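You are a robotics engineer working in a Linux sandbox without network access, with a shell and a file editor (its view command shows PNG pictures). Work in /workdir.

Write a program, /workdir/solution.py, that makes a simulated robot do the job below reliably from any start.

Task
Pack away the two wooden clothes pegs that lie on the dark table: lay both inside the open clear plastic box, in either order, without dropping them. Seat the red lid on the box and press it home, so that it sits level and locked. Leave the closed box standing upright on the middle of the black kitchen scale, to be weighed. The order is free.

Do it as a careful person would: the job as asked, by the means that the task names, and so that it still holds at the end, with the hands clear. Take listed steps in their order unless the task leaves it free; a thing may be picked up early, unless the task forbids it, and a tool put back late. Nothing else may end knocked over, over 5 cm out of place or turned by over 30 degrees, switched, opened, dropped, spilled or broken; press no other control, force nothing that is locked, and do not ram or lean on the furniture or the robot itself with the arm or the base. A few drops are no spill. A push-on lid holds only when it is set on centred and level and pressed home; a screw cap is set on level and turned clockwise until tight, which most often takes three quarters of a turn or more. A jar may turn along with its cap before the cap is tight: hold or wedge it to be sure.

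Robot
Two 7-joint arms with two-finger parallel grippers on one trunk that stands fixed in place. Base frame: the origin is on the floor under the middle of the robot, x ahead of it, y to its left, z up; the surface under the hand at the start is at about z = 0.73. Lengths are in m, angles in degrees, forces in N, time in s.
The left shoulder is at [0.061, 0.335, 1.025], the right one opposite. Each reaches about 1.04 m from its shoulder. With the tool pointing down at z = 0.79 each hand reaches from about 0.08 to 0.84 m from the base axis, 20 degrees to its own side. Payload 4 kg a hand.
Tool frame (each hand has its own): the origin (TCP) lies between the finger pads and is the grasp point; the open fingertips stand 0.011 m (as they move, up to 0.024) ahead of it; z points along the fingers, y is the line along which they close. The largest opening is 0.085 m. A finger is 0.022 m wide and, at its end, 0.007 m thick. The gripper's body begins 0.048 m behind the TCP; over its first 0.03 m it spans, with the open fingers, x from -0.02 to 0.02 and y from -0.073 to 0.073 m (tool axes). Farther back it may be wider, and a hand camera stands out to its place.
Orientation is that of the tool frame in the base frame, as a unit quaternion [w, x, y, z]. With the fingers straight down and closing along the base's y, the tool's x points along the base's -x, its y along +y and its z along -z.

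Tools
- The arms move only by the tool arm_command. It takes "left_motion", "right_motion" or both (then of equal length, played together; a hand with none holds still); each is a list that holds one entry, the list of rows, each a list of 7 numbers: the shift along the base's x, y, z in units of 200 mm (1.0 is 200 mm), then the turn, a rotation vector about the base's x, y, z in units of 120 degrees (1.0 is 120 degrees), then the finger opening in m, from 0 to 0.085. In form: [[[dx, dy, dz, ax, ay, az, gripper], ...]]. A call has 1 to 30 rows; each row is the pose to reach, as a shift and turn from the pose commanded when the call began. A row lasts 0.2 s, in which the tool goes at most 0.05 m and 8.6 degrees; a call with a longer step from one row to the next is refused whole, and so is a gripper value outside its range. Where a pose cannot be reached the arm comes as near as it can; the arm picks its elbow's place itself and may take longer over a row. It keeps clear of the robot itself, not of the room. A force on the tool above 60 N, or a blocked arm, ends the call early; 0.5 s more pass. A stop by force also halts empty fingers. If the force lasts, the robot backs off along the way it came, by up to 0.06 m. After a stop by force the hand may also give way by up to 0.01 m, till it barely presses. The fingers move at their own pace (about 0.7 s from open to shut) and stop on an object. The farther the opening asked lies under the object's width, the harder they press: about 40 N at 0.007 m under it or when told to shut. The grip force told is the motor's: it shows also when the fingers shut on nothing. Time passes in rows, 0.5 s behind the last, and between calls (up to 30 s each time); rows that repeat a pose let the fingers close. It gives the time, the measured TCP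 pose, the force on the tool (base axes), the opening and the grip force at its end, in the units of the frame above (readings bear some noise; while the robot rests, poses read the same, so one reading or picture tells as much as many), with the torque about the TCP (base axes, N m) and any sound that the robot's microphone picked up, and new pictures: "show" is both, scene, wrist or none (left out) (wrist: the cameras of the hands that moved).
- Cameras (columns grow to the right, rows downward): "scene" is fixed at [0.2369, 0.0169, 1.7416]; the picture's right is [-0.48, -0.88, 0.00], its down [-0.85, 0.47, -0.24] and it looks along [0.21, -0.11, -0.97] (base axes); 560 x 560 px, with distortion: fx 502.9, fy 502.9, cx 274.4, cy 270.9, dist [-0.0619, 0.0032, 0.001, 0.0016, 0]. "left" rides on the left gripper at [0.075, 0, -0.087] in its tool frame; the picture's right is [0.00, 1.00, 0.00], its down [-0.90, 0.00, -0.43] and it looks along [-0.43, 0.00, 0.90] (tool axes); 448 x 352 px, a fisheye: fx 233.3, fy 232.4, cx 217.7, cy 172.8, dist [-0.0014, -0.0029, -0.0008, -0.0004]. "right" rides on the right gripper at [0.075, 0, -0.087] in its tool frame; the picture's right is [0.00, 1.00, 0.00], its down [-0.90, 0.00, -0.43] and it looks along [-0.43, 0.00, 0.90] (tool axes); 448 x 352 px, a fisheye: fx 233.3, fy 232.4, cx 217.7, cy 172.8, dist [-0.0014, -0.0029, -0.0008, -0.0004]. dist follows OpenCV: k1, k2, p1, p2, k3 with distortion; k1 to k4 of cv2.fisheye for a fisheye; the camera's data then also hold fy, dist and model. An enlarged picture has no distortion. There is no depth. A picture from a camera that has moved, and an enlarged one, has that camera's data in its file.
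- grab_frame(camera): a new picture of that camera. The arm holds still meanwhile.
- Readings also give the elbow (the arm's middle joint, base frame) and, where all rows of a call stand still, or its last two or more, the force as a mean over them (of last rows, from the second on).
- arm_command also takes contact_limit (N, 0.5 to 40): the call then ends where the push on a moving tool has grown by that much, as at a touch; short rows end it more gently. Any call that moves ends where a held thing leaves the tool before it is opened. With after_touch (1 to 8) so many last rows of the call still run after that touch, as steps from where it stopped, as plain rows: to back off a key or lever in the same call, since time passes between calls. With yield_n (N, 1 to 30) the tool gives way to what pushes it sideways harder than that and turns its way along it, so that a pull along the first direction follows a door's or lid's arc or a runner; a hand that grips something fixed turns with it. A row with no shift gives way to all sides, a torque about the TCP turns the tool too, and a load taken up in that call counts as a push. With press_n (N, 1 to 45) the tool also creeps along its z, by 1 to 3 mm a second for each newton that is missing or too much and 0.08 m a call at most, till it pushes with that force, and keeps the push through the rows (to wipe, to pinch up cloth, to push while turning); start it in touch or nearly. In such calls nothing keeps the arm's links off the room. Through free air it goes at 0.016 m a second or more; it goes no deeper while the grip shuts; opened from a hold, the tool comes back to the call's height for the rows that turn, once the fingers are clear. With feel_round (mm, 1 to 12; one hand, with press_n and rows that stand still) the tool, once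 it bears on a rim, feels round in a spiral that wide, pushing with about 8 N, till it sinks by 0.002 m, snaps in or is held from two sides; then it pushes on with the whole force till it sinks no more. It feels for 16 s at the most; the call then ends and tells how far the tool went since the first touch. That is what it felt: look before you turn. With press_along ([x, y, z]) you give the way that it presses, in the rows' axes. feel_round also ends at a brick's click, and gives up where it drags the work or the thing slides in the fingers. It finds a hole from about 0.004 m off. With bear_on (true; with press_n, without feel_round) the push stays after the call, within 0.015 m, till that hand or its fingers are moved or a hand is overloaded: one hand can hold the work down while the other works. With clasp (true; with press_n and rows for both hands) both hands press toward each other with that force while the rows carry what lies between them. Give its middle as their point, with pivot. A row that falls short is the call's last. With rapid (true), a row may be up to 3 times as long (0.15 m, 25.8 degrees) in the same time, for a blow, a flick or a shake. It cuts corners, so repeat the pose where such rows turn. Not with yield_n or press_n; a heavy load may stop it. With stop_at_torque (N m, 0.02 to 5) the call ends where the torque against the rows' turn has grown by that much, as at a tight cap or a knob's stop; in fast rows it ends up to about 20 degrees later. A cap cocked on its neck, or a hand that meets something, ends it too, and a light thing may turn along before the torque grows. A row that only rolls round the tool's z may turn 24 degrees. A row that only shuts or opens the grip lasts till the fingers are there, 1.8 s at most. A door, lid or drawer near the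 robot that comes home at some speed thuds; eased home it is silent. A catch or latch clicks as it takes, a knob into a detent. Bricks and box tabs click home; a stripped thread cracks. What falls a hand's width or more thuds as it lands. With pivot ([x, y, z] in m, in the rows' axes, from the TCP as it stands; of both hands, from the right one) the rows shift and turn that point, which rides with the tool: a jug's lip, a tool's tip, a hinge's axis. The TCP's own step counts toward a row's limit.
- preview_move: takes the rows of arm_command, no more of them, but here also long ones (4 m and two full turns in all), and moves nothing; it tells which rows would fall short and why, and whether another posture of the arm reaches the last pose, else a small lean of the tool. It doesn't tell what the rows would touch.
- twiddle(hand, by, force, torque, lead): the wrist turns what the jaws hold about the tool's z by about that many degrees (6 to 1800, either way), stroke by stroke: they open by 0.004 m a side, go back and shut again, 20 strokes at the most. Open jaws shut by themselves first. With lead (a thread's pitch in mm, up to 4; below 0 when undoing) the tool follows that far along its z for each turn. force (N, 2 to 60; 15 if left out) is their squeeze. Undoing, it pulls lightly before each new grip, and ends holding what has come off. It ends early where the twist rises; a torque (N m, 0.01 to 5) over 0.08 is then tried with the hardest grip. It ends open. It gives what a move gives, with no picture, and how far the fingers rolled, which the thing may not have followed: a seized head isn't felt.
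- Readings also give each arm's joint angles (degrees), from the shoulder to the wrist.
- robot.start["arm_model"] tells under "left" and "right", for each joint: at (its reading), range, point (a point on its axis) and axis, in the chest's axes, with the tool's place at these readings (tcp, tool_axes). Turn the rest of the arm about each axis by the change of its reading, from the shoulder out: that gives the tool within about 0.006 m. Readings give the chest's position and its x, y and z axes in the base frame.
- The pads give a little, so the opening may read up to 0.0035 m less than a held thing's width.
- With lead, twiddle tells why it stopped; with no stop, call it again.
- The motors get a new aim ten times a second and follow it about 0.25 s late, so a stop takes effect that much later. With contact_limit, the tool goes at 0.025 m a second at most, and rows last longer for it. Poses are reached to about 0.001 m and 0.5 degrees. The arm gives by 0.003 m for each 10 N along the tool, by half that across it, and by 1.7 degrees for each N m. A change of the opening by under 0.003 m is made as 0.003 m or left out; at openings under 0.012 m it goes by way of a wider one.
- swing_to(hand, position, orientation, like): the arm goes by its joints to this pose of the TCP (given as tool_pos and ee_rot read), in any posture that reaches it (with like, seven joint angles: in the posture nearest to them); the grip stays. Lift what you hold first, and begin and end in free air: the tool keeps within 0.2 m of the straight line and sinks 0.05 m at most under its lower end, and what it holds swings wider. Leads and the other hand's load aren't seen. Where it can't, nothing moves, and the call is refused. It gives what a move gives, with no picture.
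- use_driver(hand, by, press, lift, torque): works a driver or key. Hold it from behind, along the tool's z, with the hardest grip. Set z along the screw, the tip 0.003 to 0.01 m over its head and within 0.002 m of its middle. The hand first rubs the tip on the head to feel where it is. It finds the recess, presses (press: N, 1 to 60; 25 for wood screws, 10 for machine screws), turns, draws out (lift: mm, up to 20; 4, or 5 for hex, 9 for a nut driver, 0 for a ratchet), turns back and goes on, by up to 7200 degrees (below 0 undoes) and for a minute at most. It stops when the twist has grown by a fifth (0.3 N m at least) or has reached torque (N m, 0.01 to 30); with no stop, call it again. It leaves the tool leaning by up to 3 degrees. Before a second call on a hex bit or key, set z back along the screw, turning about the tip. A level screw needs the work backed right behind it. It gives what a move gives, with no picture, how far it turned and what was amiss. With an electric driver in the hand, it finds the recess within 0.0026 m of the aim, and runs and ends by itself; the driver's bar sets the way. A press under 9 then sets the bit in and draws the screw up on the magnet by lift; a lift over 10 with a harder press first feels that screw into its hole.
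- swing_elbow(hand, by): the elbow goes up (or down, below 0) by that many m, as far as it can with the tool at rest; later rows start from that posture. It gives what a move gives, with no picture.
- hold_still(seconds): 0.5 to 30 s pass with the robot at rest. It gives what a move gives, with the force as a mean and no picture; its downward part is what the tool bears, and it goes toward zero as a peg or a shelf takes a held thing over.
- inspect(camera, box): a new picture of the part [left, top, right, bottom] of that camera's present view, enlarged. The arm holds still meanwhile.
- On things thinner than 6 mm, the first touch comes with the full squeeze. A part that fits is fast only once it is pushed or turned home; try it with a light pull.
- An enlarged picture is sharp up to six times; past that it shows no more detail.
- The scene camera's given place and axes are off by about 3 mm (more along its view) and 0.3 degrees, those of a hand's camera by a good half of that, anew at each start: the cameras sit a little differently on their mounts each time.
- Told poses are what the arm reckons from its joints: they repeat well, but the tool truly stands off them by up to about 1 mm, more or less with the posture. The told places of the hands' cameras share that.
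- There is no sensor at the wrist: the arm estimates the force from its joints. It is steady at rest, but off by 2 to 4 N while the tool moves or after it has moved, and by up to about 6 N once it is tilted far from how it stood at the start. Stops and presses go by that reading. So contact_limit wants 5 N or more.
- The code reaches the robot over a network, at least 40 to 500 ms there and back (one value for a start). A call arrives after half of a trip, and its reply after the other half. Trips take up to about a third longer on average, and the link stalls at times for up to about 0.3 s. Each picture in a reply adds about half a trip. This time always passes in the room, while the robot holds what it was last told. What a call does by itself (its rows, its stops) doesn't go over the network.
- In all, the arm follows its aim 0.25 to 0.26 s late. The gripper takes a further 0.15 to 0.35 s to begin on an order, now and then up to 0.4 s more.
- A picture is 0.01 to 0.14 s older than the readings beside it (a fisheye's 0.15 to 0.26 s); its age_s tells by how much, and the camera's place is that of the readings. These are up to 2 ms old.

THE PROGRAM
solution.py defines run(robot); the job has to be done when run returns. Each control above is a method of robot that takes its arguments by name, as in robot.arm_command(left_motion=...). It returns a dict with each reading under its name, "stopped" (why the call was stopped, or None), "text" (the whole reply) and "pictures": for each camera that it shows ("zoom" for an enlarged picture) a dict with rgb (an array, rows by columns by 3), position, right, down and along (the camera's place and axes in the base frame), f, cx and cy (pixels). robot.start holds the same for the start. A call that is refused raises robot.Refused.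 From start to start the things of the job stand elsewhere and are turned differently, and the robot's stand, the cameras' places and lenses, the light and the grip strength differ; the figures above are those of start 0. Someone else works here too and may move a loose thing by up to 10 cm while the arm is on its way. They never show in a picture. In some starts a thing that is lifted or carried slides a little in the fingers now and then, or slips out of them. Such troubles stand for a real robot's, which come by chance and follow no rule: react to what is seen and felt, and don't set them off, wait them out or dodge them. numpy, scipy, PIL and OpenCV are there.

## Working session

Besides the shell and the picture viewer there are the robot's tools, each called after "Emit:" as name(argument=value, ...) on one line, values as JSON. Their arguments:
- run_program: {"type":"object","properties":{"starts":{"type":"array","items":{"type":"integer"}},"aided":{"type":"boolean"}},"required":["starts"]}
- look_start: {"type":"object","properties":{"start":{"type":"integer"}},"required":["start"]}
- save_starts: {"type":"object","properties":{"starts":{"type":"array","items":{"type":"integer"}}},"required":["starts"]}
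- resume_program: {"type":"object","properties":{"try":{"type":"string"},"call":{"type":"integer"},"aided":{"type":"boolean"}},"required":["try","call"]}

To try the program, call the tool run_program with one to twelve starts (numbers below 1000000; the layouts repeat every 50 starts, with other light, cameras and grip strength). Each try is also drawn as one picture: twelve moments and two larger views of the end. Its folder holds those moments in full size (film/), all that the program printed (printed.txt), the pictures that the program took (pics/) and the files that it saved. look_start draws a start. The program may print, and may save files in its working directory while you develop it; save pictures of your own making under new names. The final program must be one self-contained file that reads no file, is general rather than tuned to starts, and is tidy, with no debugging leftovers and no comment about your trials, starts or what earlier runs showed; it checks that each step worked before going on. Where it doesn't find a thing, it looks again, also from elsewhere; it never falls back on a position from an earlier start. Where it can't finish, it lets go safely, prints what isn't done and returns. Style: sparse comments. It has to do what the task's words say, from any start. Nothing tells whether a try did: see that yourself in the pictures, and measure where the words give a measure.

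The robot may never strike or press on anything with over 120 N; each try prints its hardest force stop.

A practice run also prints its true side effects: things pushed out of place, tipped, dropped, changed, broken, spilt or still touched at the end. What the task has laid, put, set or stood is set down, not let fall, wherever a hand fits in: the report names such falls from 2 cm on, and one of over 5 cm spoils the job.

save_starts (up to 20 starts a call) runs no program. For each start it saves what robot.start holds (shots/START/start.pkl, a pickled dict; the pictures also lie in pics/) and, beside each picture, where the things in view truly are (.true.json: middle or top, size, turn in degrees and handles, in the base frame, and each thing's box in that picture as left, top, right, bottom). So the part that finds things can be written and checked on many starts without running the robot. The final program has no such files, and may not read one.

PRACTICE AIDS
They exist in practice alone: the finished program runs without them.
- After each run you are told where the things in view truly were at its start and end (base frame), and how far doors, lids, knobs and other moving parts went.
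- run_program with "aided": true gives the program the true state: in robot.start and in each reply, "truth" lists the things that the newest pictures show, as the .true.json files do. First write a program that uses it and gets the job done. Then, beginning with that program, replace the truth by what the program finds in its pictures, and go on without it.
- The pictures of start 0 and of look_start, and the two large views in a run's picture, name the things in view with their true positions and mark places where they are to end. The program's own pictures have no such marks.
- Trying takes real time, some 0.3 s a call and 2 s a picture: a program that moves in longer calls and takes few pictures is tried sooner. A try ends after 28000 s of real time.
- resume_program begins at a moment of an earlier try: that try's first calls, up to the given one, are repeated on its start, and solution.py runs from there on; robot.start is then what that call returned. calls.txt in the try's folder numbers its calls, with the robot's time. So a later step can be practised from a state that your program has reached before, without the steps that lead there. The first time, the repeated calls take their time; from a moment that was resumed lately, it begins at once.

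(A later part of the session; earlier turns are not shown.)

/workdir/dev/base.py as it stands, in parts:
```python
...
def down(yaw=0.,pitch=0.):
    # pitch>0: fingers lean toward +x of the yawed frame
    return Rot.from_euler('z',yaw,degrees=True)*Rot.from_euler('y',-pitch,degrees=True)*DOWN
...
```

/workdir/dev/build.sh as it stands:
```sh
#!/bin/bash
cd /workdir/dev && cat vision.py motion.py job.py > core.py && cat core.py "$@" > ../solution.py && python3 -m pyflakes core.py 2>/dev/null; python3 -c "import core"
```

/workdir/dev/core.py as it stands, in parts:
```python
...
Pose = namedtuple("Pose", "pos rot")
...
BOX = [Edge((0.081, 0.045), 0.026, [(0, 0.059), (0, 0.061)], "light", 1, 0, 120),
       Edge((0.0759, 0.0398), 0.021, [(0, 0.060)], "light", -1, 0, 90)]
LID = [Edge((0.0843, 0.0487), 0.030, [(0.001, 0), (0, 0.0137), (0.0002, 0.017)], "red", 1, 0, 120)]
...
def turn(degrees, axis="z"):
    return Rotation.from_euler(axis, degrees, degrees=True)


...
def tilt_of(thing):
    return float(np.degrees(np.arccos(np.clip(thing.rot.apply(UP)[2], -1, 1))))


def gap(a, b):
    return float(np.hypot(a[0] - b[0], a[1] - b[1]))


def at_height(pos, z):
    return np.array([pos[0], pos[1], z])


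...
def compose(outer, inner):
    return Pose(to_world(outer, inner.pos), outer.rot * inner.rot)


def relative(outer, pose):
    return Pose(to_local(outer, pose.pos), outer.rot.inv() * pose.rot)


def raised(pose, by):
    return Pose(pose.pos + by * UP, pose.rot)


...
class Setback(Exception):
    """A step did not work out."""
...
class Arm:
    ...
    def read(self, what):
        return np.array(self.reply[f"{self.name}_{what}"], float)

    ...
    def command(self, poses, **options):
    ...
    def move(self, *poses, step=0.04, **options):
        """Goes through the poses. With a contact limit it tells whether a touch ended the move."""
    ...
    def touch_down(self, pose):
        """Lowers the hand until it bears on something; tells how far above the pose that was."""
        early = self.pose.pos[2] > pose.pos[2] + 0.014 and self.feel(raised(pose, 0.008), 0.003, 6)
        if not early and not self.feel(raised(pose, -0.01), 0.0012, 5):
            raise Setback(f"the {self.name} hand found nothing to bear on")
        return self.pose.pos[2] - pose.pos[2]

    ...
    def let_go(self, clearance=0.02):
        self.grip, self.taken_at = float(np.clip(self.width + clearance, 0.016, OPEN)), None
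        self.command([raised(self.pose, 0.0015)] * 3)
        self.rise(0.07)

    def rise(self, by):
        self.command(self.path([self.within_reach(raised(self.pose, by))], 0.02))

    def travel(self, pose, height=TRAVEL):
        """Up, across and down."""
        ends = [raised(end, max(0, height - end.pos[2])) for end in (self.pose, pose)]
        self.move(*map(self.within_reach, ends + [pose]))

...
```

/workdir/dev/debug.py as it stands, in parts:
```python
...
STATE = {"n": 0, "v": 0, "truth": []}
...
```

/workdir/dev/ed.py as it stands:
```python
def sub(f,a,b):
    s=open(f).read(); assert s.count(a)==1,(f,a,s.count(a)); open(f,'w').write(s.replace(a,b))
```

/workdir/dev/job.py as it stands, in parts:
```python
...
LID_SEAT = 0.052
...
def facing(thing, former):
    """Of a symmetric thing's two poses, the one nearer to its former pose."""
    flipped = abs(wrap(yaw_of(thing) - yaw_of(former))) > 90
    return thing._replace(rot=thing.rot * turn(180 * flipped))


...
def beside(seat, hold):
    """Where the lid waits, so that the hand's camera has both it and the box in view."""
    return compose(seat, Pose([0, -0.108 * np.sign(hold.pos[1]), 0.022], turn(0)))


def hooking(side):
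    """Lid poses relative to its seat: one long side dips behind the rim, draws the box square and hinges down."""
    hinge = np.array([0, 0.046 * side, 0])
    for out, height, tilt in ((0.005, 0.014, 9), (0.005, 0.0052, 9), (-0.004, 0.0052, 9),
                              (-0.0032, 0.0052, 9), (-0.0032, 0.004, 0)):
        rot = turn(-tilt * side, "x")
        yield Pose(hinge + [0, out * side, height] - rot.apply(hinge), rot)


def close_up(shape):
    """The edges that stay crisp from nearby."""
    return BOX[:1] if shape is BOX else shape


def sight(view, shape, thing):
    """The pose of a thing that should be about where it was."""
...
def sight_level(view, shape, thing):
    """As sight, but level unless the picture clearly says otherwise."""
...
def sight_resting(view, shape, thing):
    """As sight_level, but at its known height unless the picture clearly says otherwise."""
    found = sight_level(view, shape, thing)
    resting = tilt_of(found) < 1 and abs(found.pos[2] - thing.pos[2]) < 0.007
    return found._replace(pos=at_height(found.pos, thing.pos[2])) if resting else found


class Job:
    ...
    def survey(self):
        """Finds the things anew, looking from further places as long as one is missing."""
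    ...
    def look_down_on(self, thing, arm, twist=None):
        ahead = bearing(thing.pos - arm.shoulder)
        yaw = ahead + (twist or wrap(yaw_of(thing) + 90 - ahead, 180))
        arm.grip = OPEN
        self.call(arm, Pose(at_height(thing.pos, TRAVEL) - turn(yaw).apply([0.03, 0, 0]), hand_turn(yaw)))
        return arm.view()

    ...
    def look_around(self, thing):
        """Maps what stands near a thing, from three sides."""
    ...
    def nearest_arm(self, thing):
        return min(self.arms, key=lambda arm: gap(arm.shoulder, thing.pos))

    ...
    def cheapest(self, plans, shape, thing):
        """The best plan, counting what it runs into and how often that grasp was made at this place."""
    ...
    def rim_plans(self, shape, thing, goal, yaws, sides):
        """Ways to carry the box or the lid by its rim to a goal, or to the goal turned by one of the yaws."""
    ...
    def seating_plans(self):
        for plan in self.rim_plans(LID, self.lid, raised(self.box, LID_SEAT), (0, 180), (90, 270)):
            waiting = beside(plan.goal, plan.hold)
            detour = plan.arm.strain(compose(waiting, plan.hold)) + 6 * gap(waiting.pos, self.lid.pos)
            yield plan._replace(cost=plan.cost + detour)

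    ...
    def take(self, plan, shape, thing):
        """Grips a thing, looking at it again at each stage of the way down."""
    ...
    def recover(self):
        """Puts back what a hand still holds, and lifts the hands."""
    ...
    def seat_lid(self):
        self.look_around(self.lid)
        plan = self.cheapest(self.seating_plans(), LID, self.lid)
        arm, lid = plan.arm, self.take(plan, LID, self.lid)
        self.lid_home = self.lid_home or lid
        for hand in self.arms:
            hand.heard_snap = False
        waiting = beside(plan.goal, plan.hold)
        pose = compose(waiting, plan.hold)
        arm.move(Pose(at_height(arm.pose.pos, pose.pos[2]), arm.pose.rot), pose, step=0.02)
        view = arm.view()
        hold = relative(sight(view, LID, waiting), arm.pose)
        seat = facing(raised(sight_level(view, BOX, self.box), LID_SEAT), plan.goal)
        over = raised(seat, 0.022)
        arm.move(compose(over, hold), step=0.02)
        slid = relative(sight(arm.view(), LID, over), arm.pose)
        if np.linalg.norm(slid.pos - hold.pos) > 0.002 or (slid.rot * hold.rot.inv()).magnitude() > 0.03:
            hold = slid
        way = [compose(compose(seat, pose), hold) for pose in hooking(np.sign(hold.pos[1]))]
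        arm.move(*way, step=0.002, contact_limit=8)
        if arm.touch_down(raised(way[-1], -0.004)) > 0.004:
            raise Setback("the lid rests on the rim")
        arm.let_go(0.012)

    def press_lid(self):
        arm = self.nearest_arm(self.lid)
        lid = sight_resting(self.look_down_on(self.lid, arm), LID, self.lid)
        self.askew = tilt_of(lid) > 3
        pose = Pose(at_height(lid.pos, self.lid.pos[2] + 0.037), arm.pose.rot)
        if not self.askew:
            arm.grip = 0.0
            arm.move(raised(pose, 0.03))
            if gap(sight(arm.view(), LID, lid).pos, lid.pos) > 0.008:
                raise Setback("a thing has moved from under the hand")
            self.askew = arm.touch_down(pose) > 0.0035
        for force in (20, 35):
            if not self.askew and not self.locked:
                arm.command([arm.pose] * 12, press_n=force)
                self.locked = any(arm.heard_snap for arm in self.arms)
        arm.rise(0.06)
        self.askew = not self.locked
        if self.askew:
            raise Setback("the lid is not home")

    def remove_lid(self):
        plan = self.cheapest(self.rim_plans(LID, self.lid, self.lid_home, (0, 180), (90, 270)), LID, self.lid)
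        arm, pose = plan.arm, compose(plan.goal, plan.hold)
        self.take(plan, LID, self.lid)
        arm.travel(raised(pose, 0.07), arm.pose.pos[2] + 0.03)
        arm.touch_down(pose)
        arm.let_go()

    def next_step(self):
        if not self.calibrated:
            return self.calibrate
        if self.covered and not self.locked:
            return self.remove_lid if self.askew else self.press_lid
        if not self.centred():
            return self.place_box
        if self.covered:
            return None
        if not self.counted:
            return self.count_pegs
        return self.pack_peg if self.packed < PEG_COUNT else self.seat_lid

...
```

```bash
cd /workdir/dev && python3 - <<'EOF'
from ed import sub
sub('job.py','''    """Lid poses relative to its seat: one long side dips behind the rim, draws the box square and hinges down."""
    hinge = np.array([0, 0.046 * side, 0])
    for out, height, tilt in ((0.005, 0.014, 9), (0.005, 0.0052, 9), (-0.004, 0.0052, 9),
                              (-0.0032, 0.0052, 9), (-0.0032, 0.004, 0)):
''','''    """Lid poses relative to its seat: one long side dips behind the rim and nudges the box while it hinges down."""
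    hinge = np.array([0, 0.046 * side, 0])
    for out, height, tilt in ((0.005, 0.014, 9), (0.005, 0.005, 9), (-0.0015, 0.005, 9),
                              (-0.003, 0.005, 5), (-0.0055, 0.003, 0)):
''')
sub('job.py','''        arm.move(*way, step=0.002, contact_limit=8)
        if arm.touch_down(raised(way[-1], -0.004)) > 0.004:
            raise Setback("the lid rests on the rim")
        arm.let_go(0.012)
''','''        arm.move(way[0], step=0.005)
        arm.move(*way[1:], step=0.002, contact_limit=10)
        arm.let_go(0.012)
''')
EOF
cat > x2.py <<'EOF'


def _run(robot):
    job = Job(robot)
    job.brought = job.packed = 2
    res = []
    for n in range(40):
        try:
            job.survey()
            job.counted = True
            if job.covered:
                v = job.look_down_on(job.lid, job.arms[0])
                seen = sight(v, LID, job.lid)
                t = [x for x in STATE["truth"] if x["name"] == "lid"][0]
                res.append(f"z{t['centre'][2]} t{t['tilt']} seen{tilt_of(seen):.1f} snap{int(job.arms[0].heard_snap)}")
                if len(res) == 6 or job.arms[0].heard_snap: break
                job.askew = True
                job.tried = []
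                job.lid_home = Pose(job.lid_home.pos, job.lid_home.rot * turn(7))
            job.next_step()()
        except Setback as e:
            res.append(str(e)); job.recover()
    print(res)
EOF
./build.sh debug.py x2.py
```

```text
(no output)
```

Emit:
run_program(starts=[35,8,36,33], aided=true)

```text
start 35: the program ran to its end; ended at 233 s after 111 calls; force stops 0; side effects: none; picture: runs/023_start35/film.png
truly, at the start (base frame, m): clothes peg middle [0.772, -0.074, 0.735], turned 81.0 degrees; kit box middle [0.433, -0.235, 0.76], turned 128.0 degrees; clothes peg middle [0.681, 0.046, 0.735], turned 48.0 degrees; kitchen scale pan top [0.411, 0.08, 0.748], turned -90.0 degrees; white spray button middle [0.612, -0.405, 0.839], slid to -0.0 (shut 0.0, open 0.005); white spray head middle [0.612, -0.405, 0.807], turned 70.0 degrees; kitchen scale middle [0.393, 0.08, 0.739], turned -90.0 degrees; pink spray button middle [0.682, -0.432, 0.837], slid to -0.0 (shut 0.0, open 0.005); white-topped spray bottle middle [0.612, -0.405, 0.777], turned 70.0 degrees; pink spray head middle [0.682, -0.432, 0.805], turned -140.0 degrees; blue spray button middle [0.513, 0.4, 0.837], slid to -0.0 (shut 0.0, open 0.005); kitchen scale tare button middle [0.307, 0.025, 0.749], slid to -0.0 (shut 0.0, open 0.002); purple spray button middle [0.739, -0.423, 0.837], slid to -0.0 (shut 0.0, open 0.005); lid middle [0.36, 0.28, 0.738], turned 180.0 degrees; blue spray head middle [0.513, 0.4, 0.805], turned 0.0 degrees; purple spray head middle [0.739, -0.423, 0.805], turned -30.0 degrees
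truly, at the end (base frame, m): clothes peg middle [0.772, -0.074, 0.735], turned 81.0 degrees; kit box middle [0.36, 0.279, 0.76], turned -173.0 degrees; clothes peg middle [0.681, 0.046, 0.735], turned 48.0 degrees; kitchen scale pan top [0.411, 0.08, 0.748], turned -90.0 degrees; lid middle [0.36, 0.279, 0.791], turned -173.0 degrees; blue spray button middle [0.513, 0.4, 0.837], slid to -0.0 (shut 0.0, open 0.005); blue spray head middle [0.513, 0.4, 0.805], turned 0.0 degrees; blue-topped spray bottle middle [0.513, 0.4, 0.776], turned 0.0 degrees; kitchen scale middle [0.393, 0.08, 0.739], turned -90.0 degrees; green spray button middle [0.623, 0.42, 0.839], slid to -0.0 (shut 0.0, open 0.005); green spray head middle [0.623, 0.42, 0.807], turned -120.0 degrees; green-topped spray bottle middle [0.623, 0.42, 0.777], turned -120.0 degrees; dip tube of the green head middle [0.622, 0.416, 0.756], turned to -0.1 degrees (shut -32.0, open 32.0); white spray button middle [0.612, -0.405, 0.839], slid to -0.0 (shut 0.0, open 0.005); kitchen scale tare button middle [0.307, 0.025, 0.749], slid to -0.0 (shut 0.0, open 0.002); white spray head middle [0.612, -0.405, 0.807], turned 70.0 degrees
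truly, parts that move: white spray button slides from 0 (shut) to 5 (open) mm: -0 at the start, -0 to -0 on the way, -0 at the end; pink spray button slides from 0 (shut) to 5 (open) mm: -0 at the start, -0 to -0 on the way, -0 at the end; blue spray button slides from 0 (shut) to 5 (open) mm: -0 at the start, -0 to -0 on the way, -0 at the end; kitchen scale tare button slides from 0 (shut) to 2 (open) mm: -0 at the start, -0 to -0 on the way, -0 at the end; purple spray button slides from 0 (shut) to 5 (open) mm: -0 at the start, -0 to -0 on the way, -0 at the end; green spray button slides from 0 (shut) to 5 (open) mm: -0 at the start, -0 to -0 on the way, -0 at the end; dip tube of the white head turns from -32 (shut) to 32 (open) degrees: -0.1 at the start, -0.1 to -0.1 on the way, -0.1 at the end; dip tube of the green head turns from -32 (shut) to 32 (open) degrees: -0.1 at the start, -0.1 to -0.1 on the way, -0.1 at the end
['z0.809 t0 seen0.5 snap0', 'z0.791 t0 seen1.0 snap1']

start 8: the program ran to its end; ended at 204 s after 110 calls; force stops 0; side effects: none; picture: runs/023_start8/film.png
truly, at the start (base frame, m): clothes peg middle [0.645, -0.195, 0.735], turned 93.0 degrees; kit box middle [0.525, -0.181, 0.76], turned 48.0 degrees; clothes peg middle [0.766, -0.183, 0.735], turned -29.0 degrees; kitchen scale pan top [0.552, 0.03, 0.748], turned -90.0 degrees; white spray button middle [0.612, -0.455, 0.839], slid to -0.0 (shut 0.0, open 0.005); white spray head middle [0.612, -0.455, 0.807], turned 70.0 degrees; white-topped spray bottle middle [0.612, -0.455, 0.777], turned 70.0 degrees; pink spray button middle [0.682, -0.482, 0.837], slid to -0.0 (shut 0.0, open 0.005); pink spray head middle [0.682, -0.482, 0.805], turned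 -140.0 degrees; kitchen scale tare button middle [0.448, -0.025, 0.749], slid to -0.0 (shut 0.0, open 0.002); kitchen scale middle [0.534, 0.03, 0.739], turned -90.0 degrees; purple spray button middle [0.739, -0.473, 0.837], slid to -0.0 (shut 0.0, open 0.005); pink-topped spray bottle middle [0.682, -0.482, 0.776], turned -140.0 degrees; purple spray head middle [0.739, -0.473, 0.805], turned -30.0 degrees; lid middle [0.36, 0.23, 0.738], turned 180.0 degrees; purple-topped spray bottle middle [0.739, -0.473, 0.776], turned -30.0 degrees
truly, at the end (base frame, m): clothes peg middle [0.645, -0.195, 0.735], turned 93.0 degrees; kit box middle [0.36, 0.229, 0.76], turned 7.0 degrees; clothes peg middle [0.766, -0.183, 0.735], turned -29.0 degrees; kitchen scale pan top [0.552, 0.03, 0.748], turned -90.0 degrees; lid middle [0.36, 0.229, 0.791], turned -173.0 degrees; blue spray button middle [0.654, 0.35, 0.837], slid to -0.0 (shut 0.0, open 0.005); blue spray head middle [0.654, 0.35, 0.805], turned 0.0 degrees; white spray button middle [0.612, -0.455, 0.839], slid to -0.0 (shut 0.0, open 0.005); kitchen scale middle [0.534, 0.03, 0.739], turned -90.0 degrees; kitchen scale tare button middle [0.448, -0.025, 0.749], slid to -0.0 (shut 0.0, open 0.002); white spray head middle [0.612, -0.455, 0.807], turned 70.0 degrees; blue-topped spray bottle middle [0.654, 0.35, 0.776], turned 0.0 degrees; white-topped spray bottle middle [0.612, -0.455, 0.777], turned 70.0 degrees; dip tube of the white head middle [0.612, -0.451, 0.756], turned to -0.1 degrees (shut -32.0, open 32.0); pink spray button middle [0.682, -0.482, 0.837], slid to -0.0 (shut 0.0, open 0.005); pink spray head middle [0.682, -0.482, 0.805], turned -140.0 degrees
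truly, parts that move: white spray button slides from 0 (shut) to 5 (open) mm: -0 at the start, -0 to -0 on the way, -0 at the end; pink spray button slides from 0 (shut) to 5 (open) mm: -0 at the start, -0 to -0 on the way, -0 at the end; kitchen scale tare button slides from 0 (shut) to 2 (open) mm: -0 at the start, -0 to -0 on the way, -0 at the end; purple spray button slides from 0 (shut) to 5 (open) mm: -0 at the start, -0 to -0 on the way, -0 at the end; blue spray button slides from 0 (shut) to 5 (open) mm: -0 at the start, -0 to -0 on the way, -0 at the end; flip lid of the solution bottle turns from 0 (shut) to 150 (open) degrees: -0 at the start, -0 to -0 on the way, -0 at the end; green spray button slides from 0 (shut) to 5 (open) mm: -0 at the start, -0 to -0 on the way, -0 at the end; dip tube of the white head turns from -32 (shut) to 32 (open) degrees: -0.1 at the start, -0.1 to -0.1 on the way, -0.1 at the end
['z0.809 t0 seen0.8 snap0', 'z0.791 t0 seen2.5 snap1']

start 36: the program ran to its end; ended at 225 s after 128 calls; force stops 0; side effects: none; picture: runs/023_start36/film.png
truly, at the start (base frame, m): clothes peg middle [0.73, 0.045, 0.735], turned 45.0 degrees; kit box middle [0.366, -0.29, 0.76], turned -49.0 degrees; clothes peg middle [0.566, -0.124, 0.735], turned 53.0 degrees; kitchen scale pan top [0.403, -0.02, 0.748], turned -90.0 degrees; white spray button middle [0.612, -0.505, 0.839], slid to -0.0 (shut 0.0, open 0.005); white spray head middle [0.612, -0.505, 0.807], turned 70.0 degrees; white-topped spray bottle middle [0.612, -0.505, 0.777], turned 70.0 degrees; pink spray button middle [0.682, -0.532, 0.837], slid to -0.0 (shut 0.0, open 0.005); pink spray head middle [0.682, -0.532, 0.805], turned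 -140.0 degrees; purple spray button middle [0.739, -0.523, 0.837], slid to -0.0 (shut 0.0, open 0.005); pink-topped spray bottle middle [0.682, -0.532, 0.776], turned -140.0 degrees; blue spray button middle [0.505, 0.3, 0.837], slid to -0.0 (shut 0.0, open 0.005); purple spray head middle [0.739, -0.523, 0.805], turned -30.0 degrees; blue spray head middle [0.505, 0.3, 0.805], turned 0.0 degrees; green spray button middle [0.615, 0.32, 0.839], slid to -0.0 (shut 0.0, open 0.005); green spray head middle [0.615, 0.32, 0.807], turned -120.0 degrees
truly, at the end (base frame, m): clothes peg middle [0.73, 0.045, 0.735], turned 45.0 degrees; kit box middle [0.36, 0.181, 0.76], turned 7.0 degrees; clothes peg middle [0.566, -0.124, 0.735], turned 53.0 degrees; kitchen scale pan top [0.403, -0.02, 0.748], turned -90.0 degrees; lid middle [0.36, 0.181, 0.791], turned -173.0 degrees; blue spray button middle [0.505, 0.3, 0.837], slid to -0.0 (shut 0.0, open 0.005); blue spray head middle [0.505, 0.3, 0.805], turned 0.0 degrees; blue-topped spray bottle middle [0.505, 0.3, 0.776], turned 0.0 degrees; green spray button middle [0.615, 0.32, 0.839], slid to -0.0 (shut 0.0, open 0.005); kitchen scale middle [0.385, -0.02, 0.739], turned -90.0 degrees; green spray head middle [0.615, 0.32, 0.807], turned -120.0 degrees; green-topped spray bottle middle [0.615, 0.32, 0.777], turned -120.0 degrees; dip tube of the green head middle [0.614, 0.316, 0.756], turned to -0.1 degrees (shut -32.0, open 32.0); kitchen scale tare button middle [0.299, -0.075, 0.749], slid to -0.0 (shut 0.0, open 0.002); white spray button middle [0.612, -0.505, 0.839], slid to -0.0 (shut 0.0, open 0.005); white spray head middle [0.612, -0.505, 0.807], turned 70.0 degrees
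truly, parts that move: white spray button slides from 0 (shut) to 5 (open) mm: -0 at the start, -0 to -0 on the way, -0 at the end; pink spray button slides from 0 (shut) to 5 (open) mm: -0 at the start, -0 to -0 on the way, -0 at the end; purple spray button slides from 0 (shut) to 5 (open) mm: -0 at the start, -0 to -0 on the way, -0 at the end; blue spray button slides from 0 (shut) to 5 (open) mm: -0 at the start, -0 to -0 on the way, -0 at the end; green spray button slides from 0 (shut) to 5 (open) mm: -0 at the start, -0 to -0 on the way, -0 at the end; kitchen scale tare button slides from 0 (shut) to 2 (open) mm: -0 at the start, -0 to -0 on the way, -0 at the end; dip tube of the blue head turns from -32 (shut) to 32 (open) degrees: -0.1 at the start, -0.1 to -0.1 on the way, -0.1 at the end; dip tube of the green head turns from -32 (shut) to 32 (open) degrees: -0.1 at the start, -0.1 to -0.1 on the way, -0.1 at the end
['a thing is not where it was', 'z0.809 t0 seen0.3 snap0', 'z0.791 t0 seen1.1 snap1']

start 33: the program ran to its end; ended at 203 s after 112 calls; force stops 0; side effects: none; picture: runs/023_start33/film.png
truly, at the start (base frame, m): clothes peg middle [0.745, -0.01, 0.735], turned -29.0 degrees; kit box middle [0.498, -0.174, 0.76], turned 133.0 degrees; clothes peg middle [0.677, -0.137, 0.735], turned 162.0 degrees; kitchen scale pan top [0.547, 0.03, 0.748], turned -90.0 degrees; blue spray button middle [0.649, 0.35, 0.837], slid to -0.0 (shut 0.0, open 0.005); blue spray head middle [0.649, 0.35, 0.805], turned 0.0 degrees; kitchen scale middle [0.529, 0.03, 0.739], turned -90.0 degrees; lid middle [0.36, 0.23, 0.738], turned 180.0 degrees; blue-topped spray bottle middle [0.649, 0.35, 0.776], turned 0.0 degrees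; kitchen scale tare button middle [0.443, -0.025, 0.749], slid to -0.0 (shut 0.0, open 0.002); green spray button middle [0.759, 0.37, 0.839], slid to -0.0 (shut 0.0, open 0.005); green spray head middle [0.759, 0.37, 0.807], turned -120.0 degrees; white spray button middle [0.612, -0.455, 0.839], slid to -0.0 (shut 0.0, open 0.005); green-topped spray bottle middle [0.759, 0.37, 0.777], turned -120.0 degrees; white spray head middle [0.612, -0.455, 0.807], turned 70.0 degrees; folded duster middle [0.849, 0.185, 0.741], its own corners [[0.926, 0.266, 0.733], [0.916, 0.269, 0.739], [0.91, 0.281, 0.742], [0.927, 0.26, 0.75]], 27% lying open
truly, at the end (base frame, m): clothes peg middle [0.745, -0.01, 0.735], turned -29.0 degrees; kit box middle [0.36, 0.229, 0.76], turned -173.0 degrees; clothes peg middle [0.677, -0.137, 0.735], turned 162.0 degrees; kitchen scale pan top [0.547, 0.03, 0.748], turned -90.0 degrees; lid middle [0.36, 0.229, 0.791], turned -173.0 degrees; blue spray button middle [0.649, 0.35, 0.837], slid to -0.0 (shut 0.0, open 0.005); blue spray head middle [0.649, 0.35, 0.805], turned 0.0 degrees; white spray button middle [0.612, -0.455, 0.839], slid to -0.0 (shut 0.0, open 0.005); kitchen scale middle [0.529, 0.03, 0.739], turned -90.0 degrees; kitchen scale tare button middle [0.443, -0.025, 0.749], slid to -0.0 (shut 0.0, open 0.002); blue-topped spray bottle middle [0.649, 0.35, 0.776], turned 0.0 degrees; white spray head middle [0.612, -0.455, 0.807], turned 70.0 degrees; white-topped spray bottle middle [0.612, -0.455, 0.777], turned 70.0 degrees; dip tube of the white head middle [0.612, -0.451, 0.756], turned to -0.1 degrees (shut -32.0, open 32.0); pink spray button middle [0.682, -0.482, 0.837], slid to -0.0 (shut 0.0, open 0.005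); pink spray head middle [0.682, -0.482, 0.805], turned -140.0 degrees
truly, parts that move: blue spray button slides from 0 (shut) to 5 (open) mm: -0 at the start, -0 to -0 on the way, -0 at the end; kitchen scale tare button slides from 0 (shut) to 2 (open) mm: -0 at the start, -0 to -0 on the way, -0 at the end; green spray button slides from 0 (shut) to 5 (open) mm: -0 at the start, -0 to -0 on the way, -0 at the end; white spray button slides from 0 (shut) to 5 (open) mm: -0 at the start, -0 to -0 on the way, -0 at the end; dip tube of the white head turns from -32 (shut) to 32 (open) degrees: -0.1 at the start, -0.1 to -0.1 on the way, -0.1 at the end; pink spray button slides from 0 (shut) to 5 (open) mm: -0 at the start, -0 to -0 on the way, -0 at the end; dip tube of the green head turns from -32 (shut) to 32 (open) degrees: -0.1 at the start, -0.1 to -0.1 on the way, -0.1 at the end; purple spray button slides from 0 (shut) to 5 (open) mm: -0 at the start, -0 to -0 on the way, -0 at the end
['z0.809 t0 seen0.5 snap0', 'z0.791 t0 seen1.6 snap1']
```

```bash
cd /workdir/dev && python3 - <<'EOF'
from ed import sub
s=open('job.py').read()
a=s.index('    def press_lid(self):'); b=s.index('    def next_step(self):')
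s=s[:a]+'''    def press_lid(self):
        arm = self.nearest_arm(self.lid)
        lid = sight_resting(self.look_down_on(self.lid, arm), LID, self.lid)
        if tilt_of(lid) < 8:
            pose = Pose(at_height(lid.pos, self.lid.pos[2] + 0.037), arm.pose.rot)
            arm.grip = 0.0
            arm.move(raised(pose, 0.03))
            if gap(sight(arm.view(), LID, lid).pos, lid.pos) > 0.008:
                raise Setback("a thing has moved from under the hand")
            seated = arm.touch_down(pose) < 0.0025
            for force in (20, 35):
                if seated and not self.locked:
                    arm.command([arm.pose] * 12, press_n=force)
                    self.locked = self.snapped()
            arm.rise(0.06)
        self.askew = not self.locked
        if self.askew:
            raise Setback("the lid is not home")

    def snapped(self):
        return any(arm.heard_snap for arm in self.arms)

    def remove_lid(self):
        """Takes off a lid that is not home; if the box comes along, it was locked after all."""
        plan = self.cheapest(self.rim_plans(LID, self.lid, self.lid_home, (0, 180), (90, 270)), LID, self.lid)
        arm, pose = plan.arm, compose(plan.goal, plan.hold)
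        self.take(plan, LID, self.lid)
        self.askew = not self.snapped()
        if self.askew:
            arm.travel(raised(pose, 0.07), arm.pose.pos[2] + 0.025)
            self.locked = arm.touch_down(pose) > 0.04
        arm.let_go()

'''+s[b:]
open('job.py','w').write(s)
EOF
cat > x2.py <<'EOF'


def _run(robot):
    self = job = Job(robot)
    job.brought = job.packed = 2
    while True:
        try:
            job.survey(); job.counted = True
            step = job.next_step()
            if step.__name__ == "seat_lid": break
            step()
        except Setback: job.recover()
    self.look_around(self.lid)
    plan = self.cheapest(self.seating_plans(), LID, self.lid)
    arm, lid = plan.arm, self.take(plan, LID, self.lid)
    res = []
    for dx, dy, dz, da in [(0,0,0,0), (2,0,0,0), (-2,0,0,0), (0,2.5,0,0), (0,-2.5,0,0), (0,0,0,2), (0,0,1.5,0), (0,0,-1.5,-2), (3.5,0,0,0)]:
        waiting = beside(facing(raised(self.box, LID_SEAT), plan.goal), plan.hold)
        pose = compose(waiting, plan.hold)
        arm.move(Pose(at_height(arm.pose.pos, pose.pos[2]), arm.pose.rot), pose, step=0.02)
        view = arm.view()
        hold = relative(sight(view, LID, waiting), arm.pose)
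        self.box = sight_level(view, BOX, self.box)
        seat = facing(raised(self.box, LID_SEAT), plan.goal)
        seat = compose(seat, Pose(np.array([dx, dy, dz]) / 1e3, turn(da)))
        arm.move(compose(raised(seat, 0.022), hold), step=0.02)
        way = [compose(compose(seat, pose), hold) for pose in hooking(np.sign(hold.pos[1]))]
        arm.move(way[0], step=0.005)
        hit = arm.move(*way[1:], step=0.002, contact_limit=10)
        arm.view()
        t = [x for x in STATE["truth"] if x["name"] == "lid"][0]
        print((dx, dy, dz, da), f"z{t['centre'][2]} t{t['tilt']}", "HIT" * hit, end="; ")
EOF
./build.sh debug.py x2.py
```

```text
(no output)
```

Emit:
run_program(starts=[35,8,33], aided=true)

```text
start 35: the program ran to its end; ended at 216 s after 105 calls; force stops 0; side effects: none; picture: runs/024_start35/film.png
truly, at the start (base frame, m): clothes peg middle [0.772, -0.074, 0.735], turned 81.0 degrees; kit box middle [0.433, -0.235, 0.76], turned 128.0 degrees; clothes peg middle [0.681, 0.046, 0.735], turned 48.0 degrees; kitchen scale pan top [0.411, 0.08, 0.748], turned -90.0 degrees; white spray button middle [0.612, -0.405, 0.839], slid to -0.0 (shut 0.0, open 0.005); white spray head middle [0.612, -0.405, 0.807], turned 70.0 degrees; kitchen scale middle [0.393, 0.08, 0.739], turned -90.0 degrees; pink spray button middle [0.682, -0.432, 0.837], slid to -0.0 (shut 0.0, open 0.005); white-topped spray bottle middle [0.612, -0.405, 0.777], turned 70.0 degrees; pink spray head middle [0.682, -0.432, 0.805], turned -140.0 degrees; blue spray button middle [0.513, 0.4, 0.837], slid to -0.0 (shut 0.0, open 0.005); kitchen scale tare button middle [0.307, 0.025, 0.749], slid to -0.0 (shut 0.0, open 0.002); purple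 spray button middle [0.739, -0.423, 0.837], slid to -0.0 (shut 0.0, open 0.005); lid middle [0.36, 0.28, 0.738], turned 180.0 degrees; blue spray head middle [0.513, 0.4, 0.805], turned 0.0 degrees; purple spray head middle [0.739, -0.423, 0.805], turned -30.0 degrees
truly, at the end (base frame, m): clothes peg middle [0.772, -0.074, 0.735], turned 81.0 degrees; kit box middle [0.41, 0.097, 0.778], turned 179.0 degrees; clothes peg middle [0.681, 0.046, 0.735], turned 48.0 degrees; kitchen scale pan top [0.411, 0.08, 0.748], turned -90.0 degrees; lid middle [0.41, 0.069, 0.812], turned -179.0 degrees; kitchen scale middle [0.393, 0.08, 0.739], turned -90.0 degrees; kitchen scale tare button middle [0.307, 0.025, 0.749], slid to -0.0 (shut 0.0, open 0.002); white spray button middle [0.612, -0.405, 0.839], slid to -0.0 (shut 0.0, open 0.005); white spray head middle [0.612, -0.405, 0.807], turned 70.0 degrees; blue spray head middle [0.513, 0.4, 0.805], turned 0.0 degrees; blue-topped spray bottle middle [0.513, 0.4, 0.776], turned 0.0 degrees; dip tube of the blue head middle [0.513, 0.404, 0.756], turned to -0.1 degrees (shut -32.0, open 32.0); white-topped spray bottle middle [0.612, -0.405, 0.777], turned 70.0 degrees; dip tube of the white head middle [0.612, -0.401, 0.756], turned to -0.1 degrees (shut -32.0, open 32.0); pink spray button middle [0.682, -0.432, 0.837], slid to -0.0 (shut 0.0, open 0.005); pink spray head middle [0.682, -0.432, 0.805], turned -140.0 degrees
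truly, parts that move: white spray button slides from 0 (shut) to 5 (open) mm: -0 at the start, -0 to -0 on the way, -0 at the end; pink spray button slides from 0 (shut) to 5 (open) mm: -0 at the start, -0 to -0 on the way, -0 at the end; blue spray button slides from 0 (shut) to 5 (open) mm: -0 at the start, -0 to -0 on the way, -0 at the end; kitchen scale tare button slides from 0 (shut) to 2 (open) mm: -0 at the start, -0 to -0 on the way, -0 at the end; purple spray button slides from 0 (shut) to 5 (open) mm: -0 at the start, -0 to -0 on the way, -0 at the end; green spray button slides from 0 (shut) to 5 (open) mm: -0 at the start, -0 to -0 on the way, -0 at the end; dip tube of the white head turns from -32 (shut) to 32 (open) degrees: -0.1 at the start, -0.1 to -0.1 on the way, -0.1 at the end; dip tube of the green head turns from -32 (shut) to 32 (open) degrees: -0.1 at the start, -0.1 to -0.1 on the way, -0.1 at the end
(0, 0, 0, 0) z0.811 t1 ; mand
    raise Setback(f"the {self.name} hand is empty")
<run_path>.Setback: the left hand is empty

start 8: the program ran to its end; ended at 174 s after 94 calls; force stops 0; side effects: kit box/cap is still touched; picture: runs/024_start8/film.png
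truly, at the start (base frame, m): clothes peg middle [0.645, -0.195, 0.735], turned 93.0 degrees; kit box middle [0.525, -0.181, 0.76], turned 48.0 degrees; clothes peg middle [0.766, -0.183, 0.735], turned -29.0 degrees; kitchen scale pan top [0.552, 0.03, 0.748], turned -90.0 degrees; white spray button middle [0.612, -0.455, 0.839], slid to -0.0 (shut 0.0, open 0.005); white spray head middle [0.612, -0.455, 0.807], turned 70.0 degrees; white-topped spray bottle middle [0.612, -0.455, 0.777], turned 70.0 degrees; pink spray button middle [0.682, -0.482, 0.837], slid to -0.0 (shut 0.0, open 0.005); pink spray head middle [0.682, -0.482, 0.805], turned -140.0 degrees; kitchen scale tare button middle [0.448, -0.025, 0.749], slid to -0.0 (shut 0.0, open 0.002); kitchen scale middle [0.534, 0.03, 0.739], turned -90.0 degrees; purple spray button middle [0.739, -0.473, 0.837], slid to -0.0 (shut 0.0, open 0.005); pink-topped spray bottle middle [0.682, -0.482, 0.776], turned -140.0 degrees; purple spray head middle [0.739, -0.473, 0.805], turned -30.0 degrees; lid middle [0.36, 0.23, 0.738], turned 180.0 degrees; purple-topped spray bottle middle [0.739, -0.473, 0.776], turned -30.0 degrees
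truly, at the end (base frame, m): clothes peg middle [0.645, -0.195, 0.735], turned 93.0 degrees; kit box middle [0.55, 0.002, 0.778], turned 3.0 degrees; clothes peg middle [0.766, -0.183, 0.735], turned -29.0 degrees; kitchen scale pan top [0.552, 0.03, 0.748], turned -90.0 degrees; lid middle [0.546, 0.06, 0.791], turned -178.0 degrees; kitchen scale middle [0.534, 0.03, 0.739], turned -90.0 degrees; kitchen scale tare button middle [0.448, -0.025, 0.749], slid to -0.0 (shut 0.0, open 0.002); blue spray button middle [0.654, 0.35, 0.837], slid to -0.0 (shut 0.0, open 0.005); blue spray head middle [0.654, 0.35, 0.805], turned 0.0 degrees; blue-topped spray bottle middle [0.654, 0.35, 0.776], turned 0.0 degrees; white spray button middle [0.612, -0.455, 0.839], slid to -0.0 (shut 0.0, open 0.005); folded duster middle [0.849, 0.185, 0.741], its own corners [[0.926, 0.266, 0.733], [0.916, 0.269, 0.739], [0.91, 0.281, 0.742], [0.927, 0.26, 0.75]], 27% lying open; white spray head middle [0.612, -0.455, 0.807], turned 70.0 degrees; green spray button middle [0.764, 0.37, 0.839], slid to -0.0 (shut 0.0, open 0.005); green spray head middle [0.764, 0.37, 0.807], turned -120.0 degrees; white-topped spray bottle middle [0.612, -0.455, 0.777], turned 70.0 degrees
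truly, parts that move: white spray button slides from 0 (shut) to 5 (open) mm: -0 at the start, -0 to -0 on the way, -0 at the end; pink spray button slides from 0 (shut) to 5 (open) mm: -0 at the start, -0 to -0 on the way, -0 at the end; kitchen scale tare button slides from 0 (shut) to 2 (open) mm: -0 at the start, -0 to -0 on the way, -0 at the end; purple spray button slides from 0 (shut) to 5 (open) mm: -0 at the start, -0 to -0 on the way, -0 at the end; blue spray button slides from 0 (shut) to 5 (open) mm: -0 at the start, -0 to -0 on the way, -0 at the end; flip lid of the solution bottle turns from 0 (shut) to 150 (open) degrees: -0 at the start, -0 to -0 on the way, -0 at the end; green spray button slides from 0 (shut) to 5 (open) mm: -0 at the start, -0 to -0 on the way, -0 at the end; dip tube of the white head turns from -32 (shut) to 32 (open) degrees: -0.1 at the start, -0.1 to -0.1 on the way, -0.1 at the end
(0, 0, 0, 0) z0.811 t1 ; (2, 0, 0, 0) z0.818 t8 ; mand
    raise Setback(f"the {self.name} hand is empty")
<run_path>.Setback: the left hand is empty

start 33: the program ran to its end; ended at 267 s after 161 calls; force stops 0; side effects: kit box/cap is still touched; picture: runs/024_start33/film.png
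truly, at the start (base frame, m): clothes peg middle [0.745, -0.01, 0.735], turned -29.0 degrees; kit box middle [0.498, -0.174, 0.76], turned 133.0 degrees; clothes peg middle [0.677, -0.137, 0.735], turned 162.0 degrees; kitchen scale pan top [0.547, 0.03, 0.748], turned -90.0 degrees; blue spray button middle [0.649, 0.35, 0.837], slid to -0.0 (shut 0.0, open 0.005); blue spray head middle [0.649, 0.35, 0.805], turned 0.0 degrees; kitchen scale middle [0.529, 0.03, 0.739], turned -90.0 degrees; lid middle [0.36, 0.23, 0.738], turned 180.0 degrees; blue-topped spray bottle middle [0.649, 0.35, 0.776], turned 0.0 degrees; kitchen scale tare button middle [0.443, -0.025, 0.749], slid to -0.0 (shut 0.0, open 0.002); green spray button middle [0.759, 0.37, 0.839], slid to -0.0 (shut 0.0, open 0.005); green spray head middle [0.759, 0.37, 0.807], turned -120.0 degrees; white spray button middle [0.612, -0.455, 0.839], slid to -0.0 (shut 0.0, open 0.005); green-topped spray bottle middle [0.759, 0.37, 0.777], turned -120.0 degrees; white spray head middle [0.612, -0.455, 0.807], turned 70.0 degrees; folded duster middle [0.849, 0.185, 0.741], its own corners [[0.926, 0.266, 0.733], [0.916, 0.269, 0.739], [0.91, 0.281, 0.742], [0.927, 0.26, 0.75]], 27% lying open
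truly, at the end (base frame, m): clothes peg middle [0.745, -0.01, 0.735], turned -29.0 degrees; kit box middle [0.539, -0.02, 0.778], turned 178.0 degrees; clothes peg middle [0.677, -0.137, 0.735], turned 162.0 degrees; kitchen scale pan top [0.547, 0.03, 0.748], turned -90.0 degrees; lid middle [0.541, 0.043, 0.791], turned 172.0 degrees; kitchen scale middle [0.529, 0.03, 0.739], turned -90.0 degrees; kitchen scale tare button middle [0.443, -0.025, 0.749], slid to -0.0 (shut 0.0, open 0.002); blue spray button middle [0.649, 0.35, 0.837], slid to -0.0 (shut 0.0, open 0.005); blue spray head middle [0.649, 0.35, 0.805], turned 0.0 degrees; white spray button middle [0.612, -0.455, 0.839], slid to -0.0 (shut 0.0, open 0.005); blue-topped spray bottle middle [0.649, 0.35, 0.776], turned 0.0 degrees; white spray head middle [0.612, -0.455, 0.807], turned 70.0 degrees; folded duster middle [0.849, 0.185, 0.741], its own corners [[0.926, 0.266, 0.733], [0.916, 0.269, 0.739], [0.91, 0.281, 0.742], [0.927, 0.26, 0.75]], 27% lying open; white-topped spray bottle middle [0.612, -0.455, 0.777], turned 70.0 degrees; dip tube of the white head middle [0.612, -0.451, 0.756], turned to -0.1 degrees (shut -32.0, open 32.0); green-topped spray bottle middle [0.759, 0.37, 0.777], turned -120.0 degrees
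truly, parts that move: blue spray button slides from 0 (shut) to 5 (open) mm: -0 at the start, -0 to -0 on the way, -0 at the end; kitchen scale tare button slides from 0 (shut) to 2 (open) mm: -0 at the start, -0 to -0 on the way, -0 at the end; green spray button slides from 0 (shut) to 5 (open) mm: -0 at the start, -0 to -0 on the way, -0 at the end; white spray button slides from 0 (shut) to 5 (open) mm: -0 at the start, -0 to -0 on the way, -0 at the end; dip tube of the white head turns from -32 (shut) to 32 (open) degrees: -0.1 at the start, -0.1 to -0.1 on the way, -0.1 at the end; pink spray button slides from 0 (shut) to 5 (open) mm: -0 at the start, -0 to -0 on the way, -0 at the end; dip tube of the green head turns from -32 (shut) to 32 (open) degrees: -0.1 at the start, -0.1 to -0.1 on the way, -0.1 at the end; dip tube of the pink head turns from -32 (shut) to 32 (open) degrees: -0.1 at the start, -0.1 to -0.1 on the way, -0.1 at the end
(0, 0, 0, 0) z0.812 t1 ; (2, 0, 0, 0) z0.813 t4 ; (-2, 0, 0, 0) z0.815 t4 ; (0, 2.5, 0, 0) z0.815 t3 ; (0, -2.5, 0, 0) z0.814 t3 ; (0, 0, 0, 2) z0.815 t2 ; (0, 0, 1.5, 0) z0.813 t2 ; (0, 0, -1.5, -2) z0.81 t1 ; mand
    raise Setback(f"the {self.name} hand is empty")
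<run_path>.Setback: the left hand is empty
```

```bash
cd /workdir/dev && python3 - <<'EOF'
from ed import sub
s=open('job.py').read()
a=s.index('def hooking(side):'); b=s.index('def close_up(shape):')
s=s[:a]+'''def hooking(side):
    """Lid poses relative to its seat: a corner dips behind the rim, nudges the box into line and hinges down."""
    corner = np.array([0.082, 0.046 * side, 0])
    for x, y, z, lean, tilt in ((0.0045, 0.005, 0.012, 3.3, 8), (0.0045, 0.005, 0.0015, 3.3, 8),
                                (-0.004, 0.005, 0.0015, 3.3, 8), (-0.004, -0.003, 0.0015, 3.3, 8),
                                (-0.005, -0.005, 0.003, 0, 7), (-0.005, -0.007, 0.003, 0, 0), (0, 0, 0.003, 0, 0)):
        rot = turn(lean, "y") * turn(-tilt * side, "x")
        yield Pose(corner + [x, y * side, z] - rot.apply(corner), rot)


'''+s[b:]
open('job.py','w').write(s)
sub('x2.py','''[(0,0,0,0), (2,0,0,0), (-2,0,0,0), (0,2.5,0,0), (0,-2.5,0,0), (0,0,0,2), (0,0,1.5,0), (0,0,-1.5,-2), (3.5,0,0,0)]''','''[(0,0,0,0), (2,0,0,0), (-2,0,0,0), (0,2.5,0,0), (0,-2.5,0,0), (0,0,0,2), (0,0,0,-2), (0,0,1.5,0), (0,0,-1.5,0), (2,2,1,1), (-2,-2,1,-1), (3.5,0,0,0), (-3.5,0,0,0)]''')
sub('x2.py','''        print((dx, dy, dz, da), f"z{t['centre'][2]} t{t['tilt']}", "HIT" * hit, end="; ")''','''        print((dx, dy, dz, da), f"z{t['centre'][2]} t{t['tilt']}", "HIT" * hit, "SNAP" * arm.heard_snap, end="; ")''')
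EOF
./build.sh debug.py x2.py
```

```text
(no output)
```

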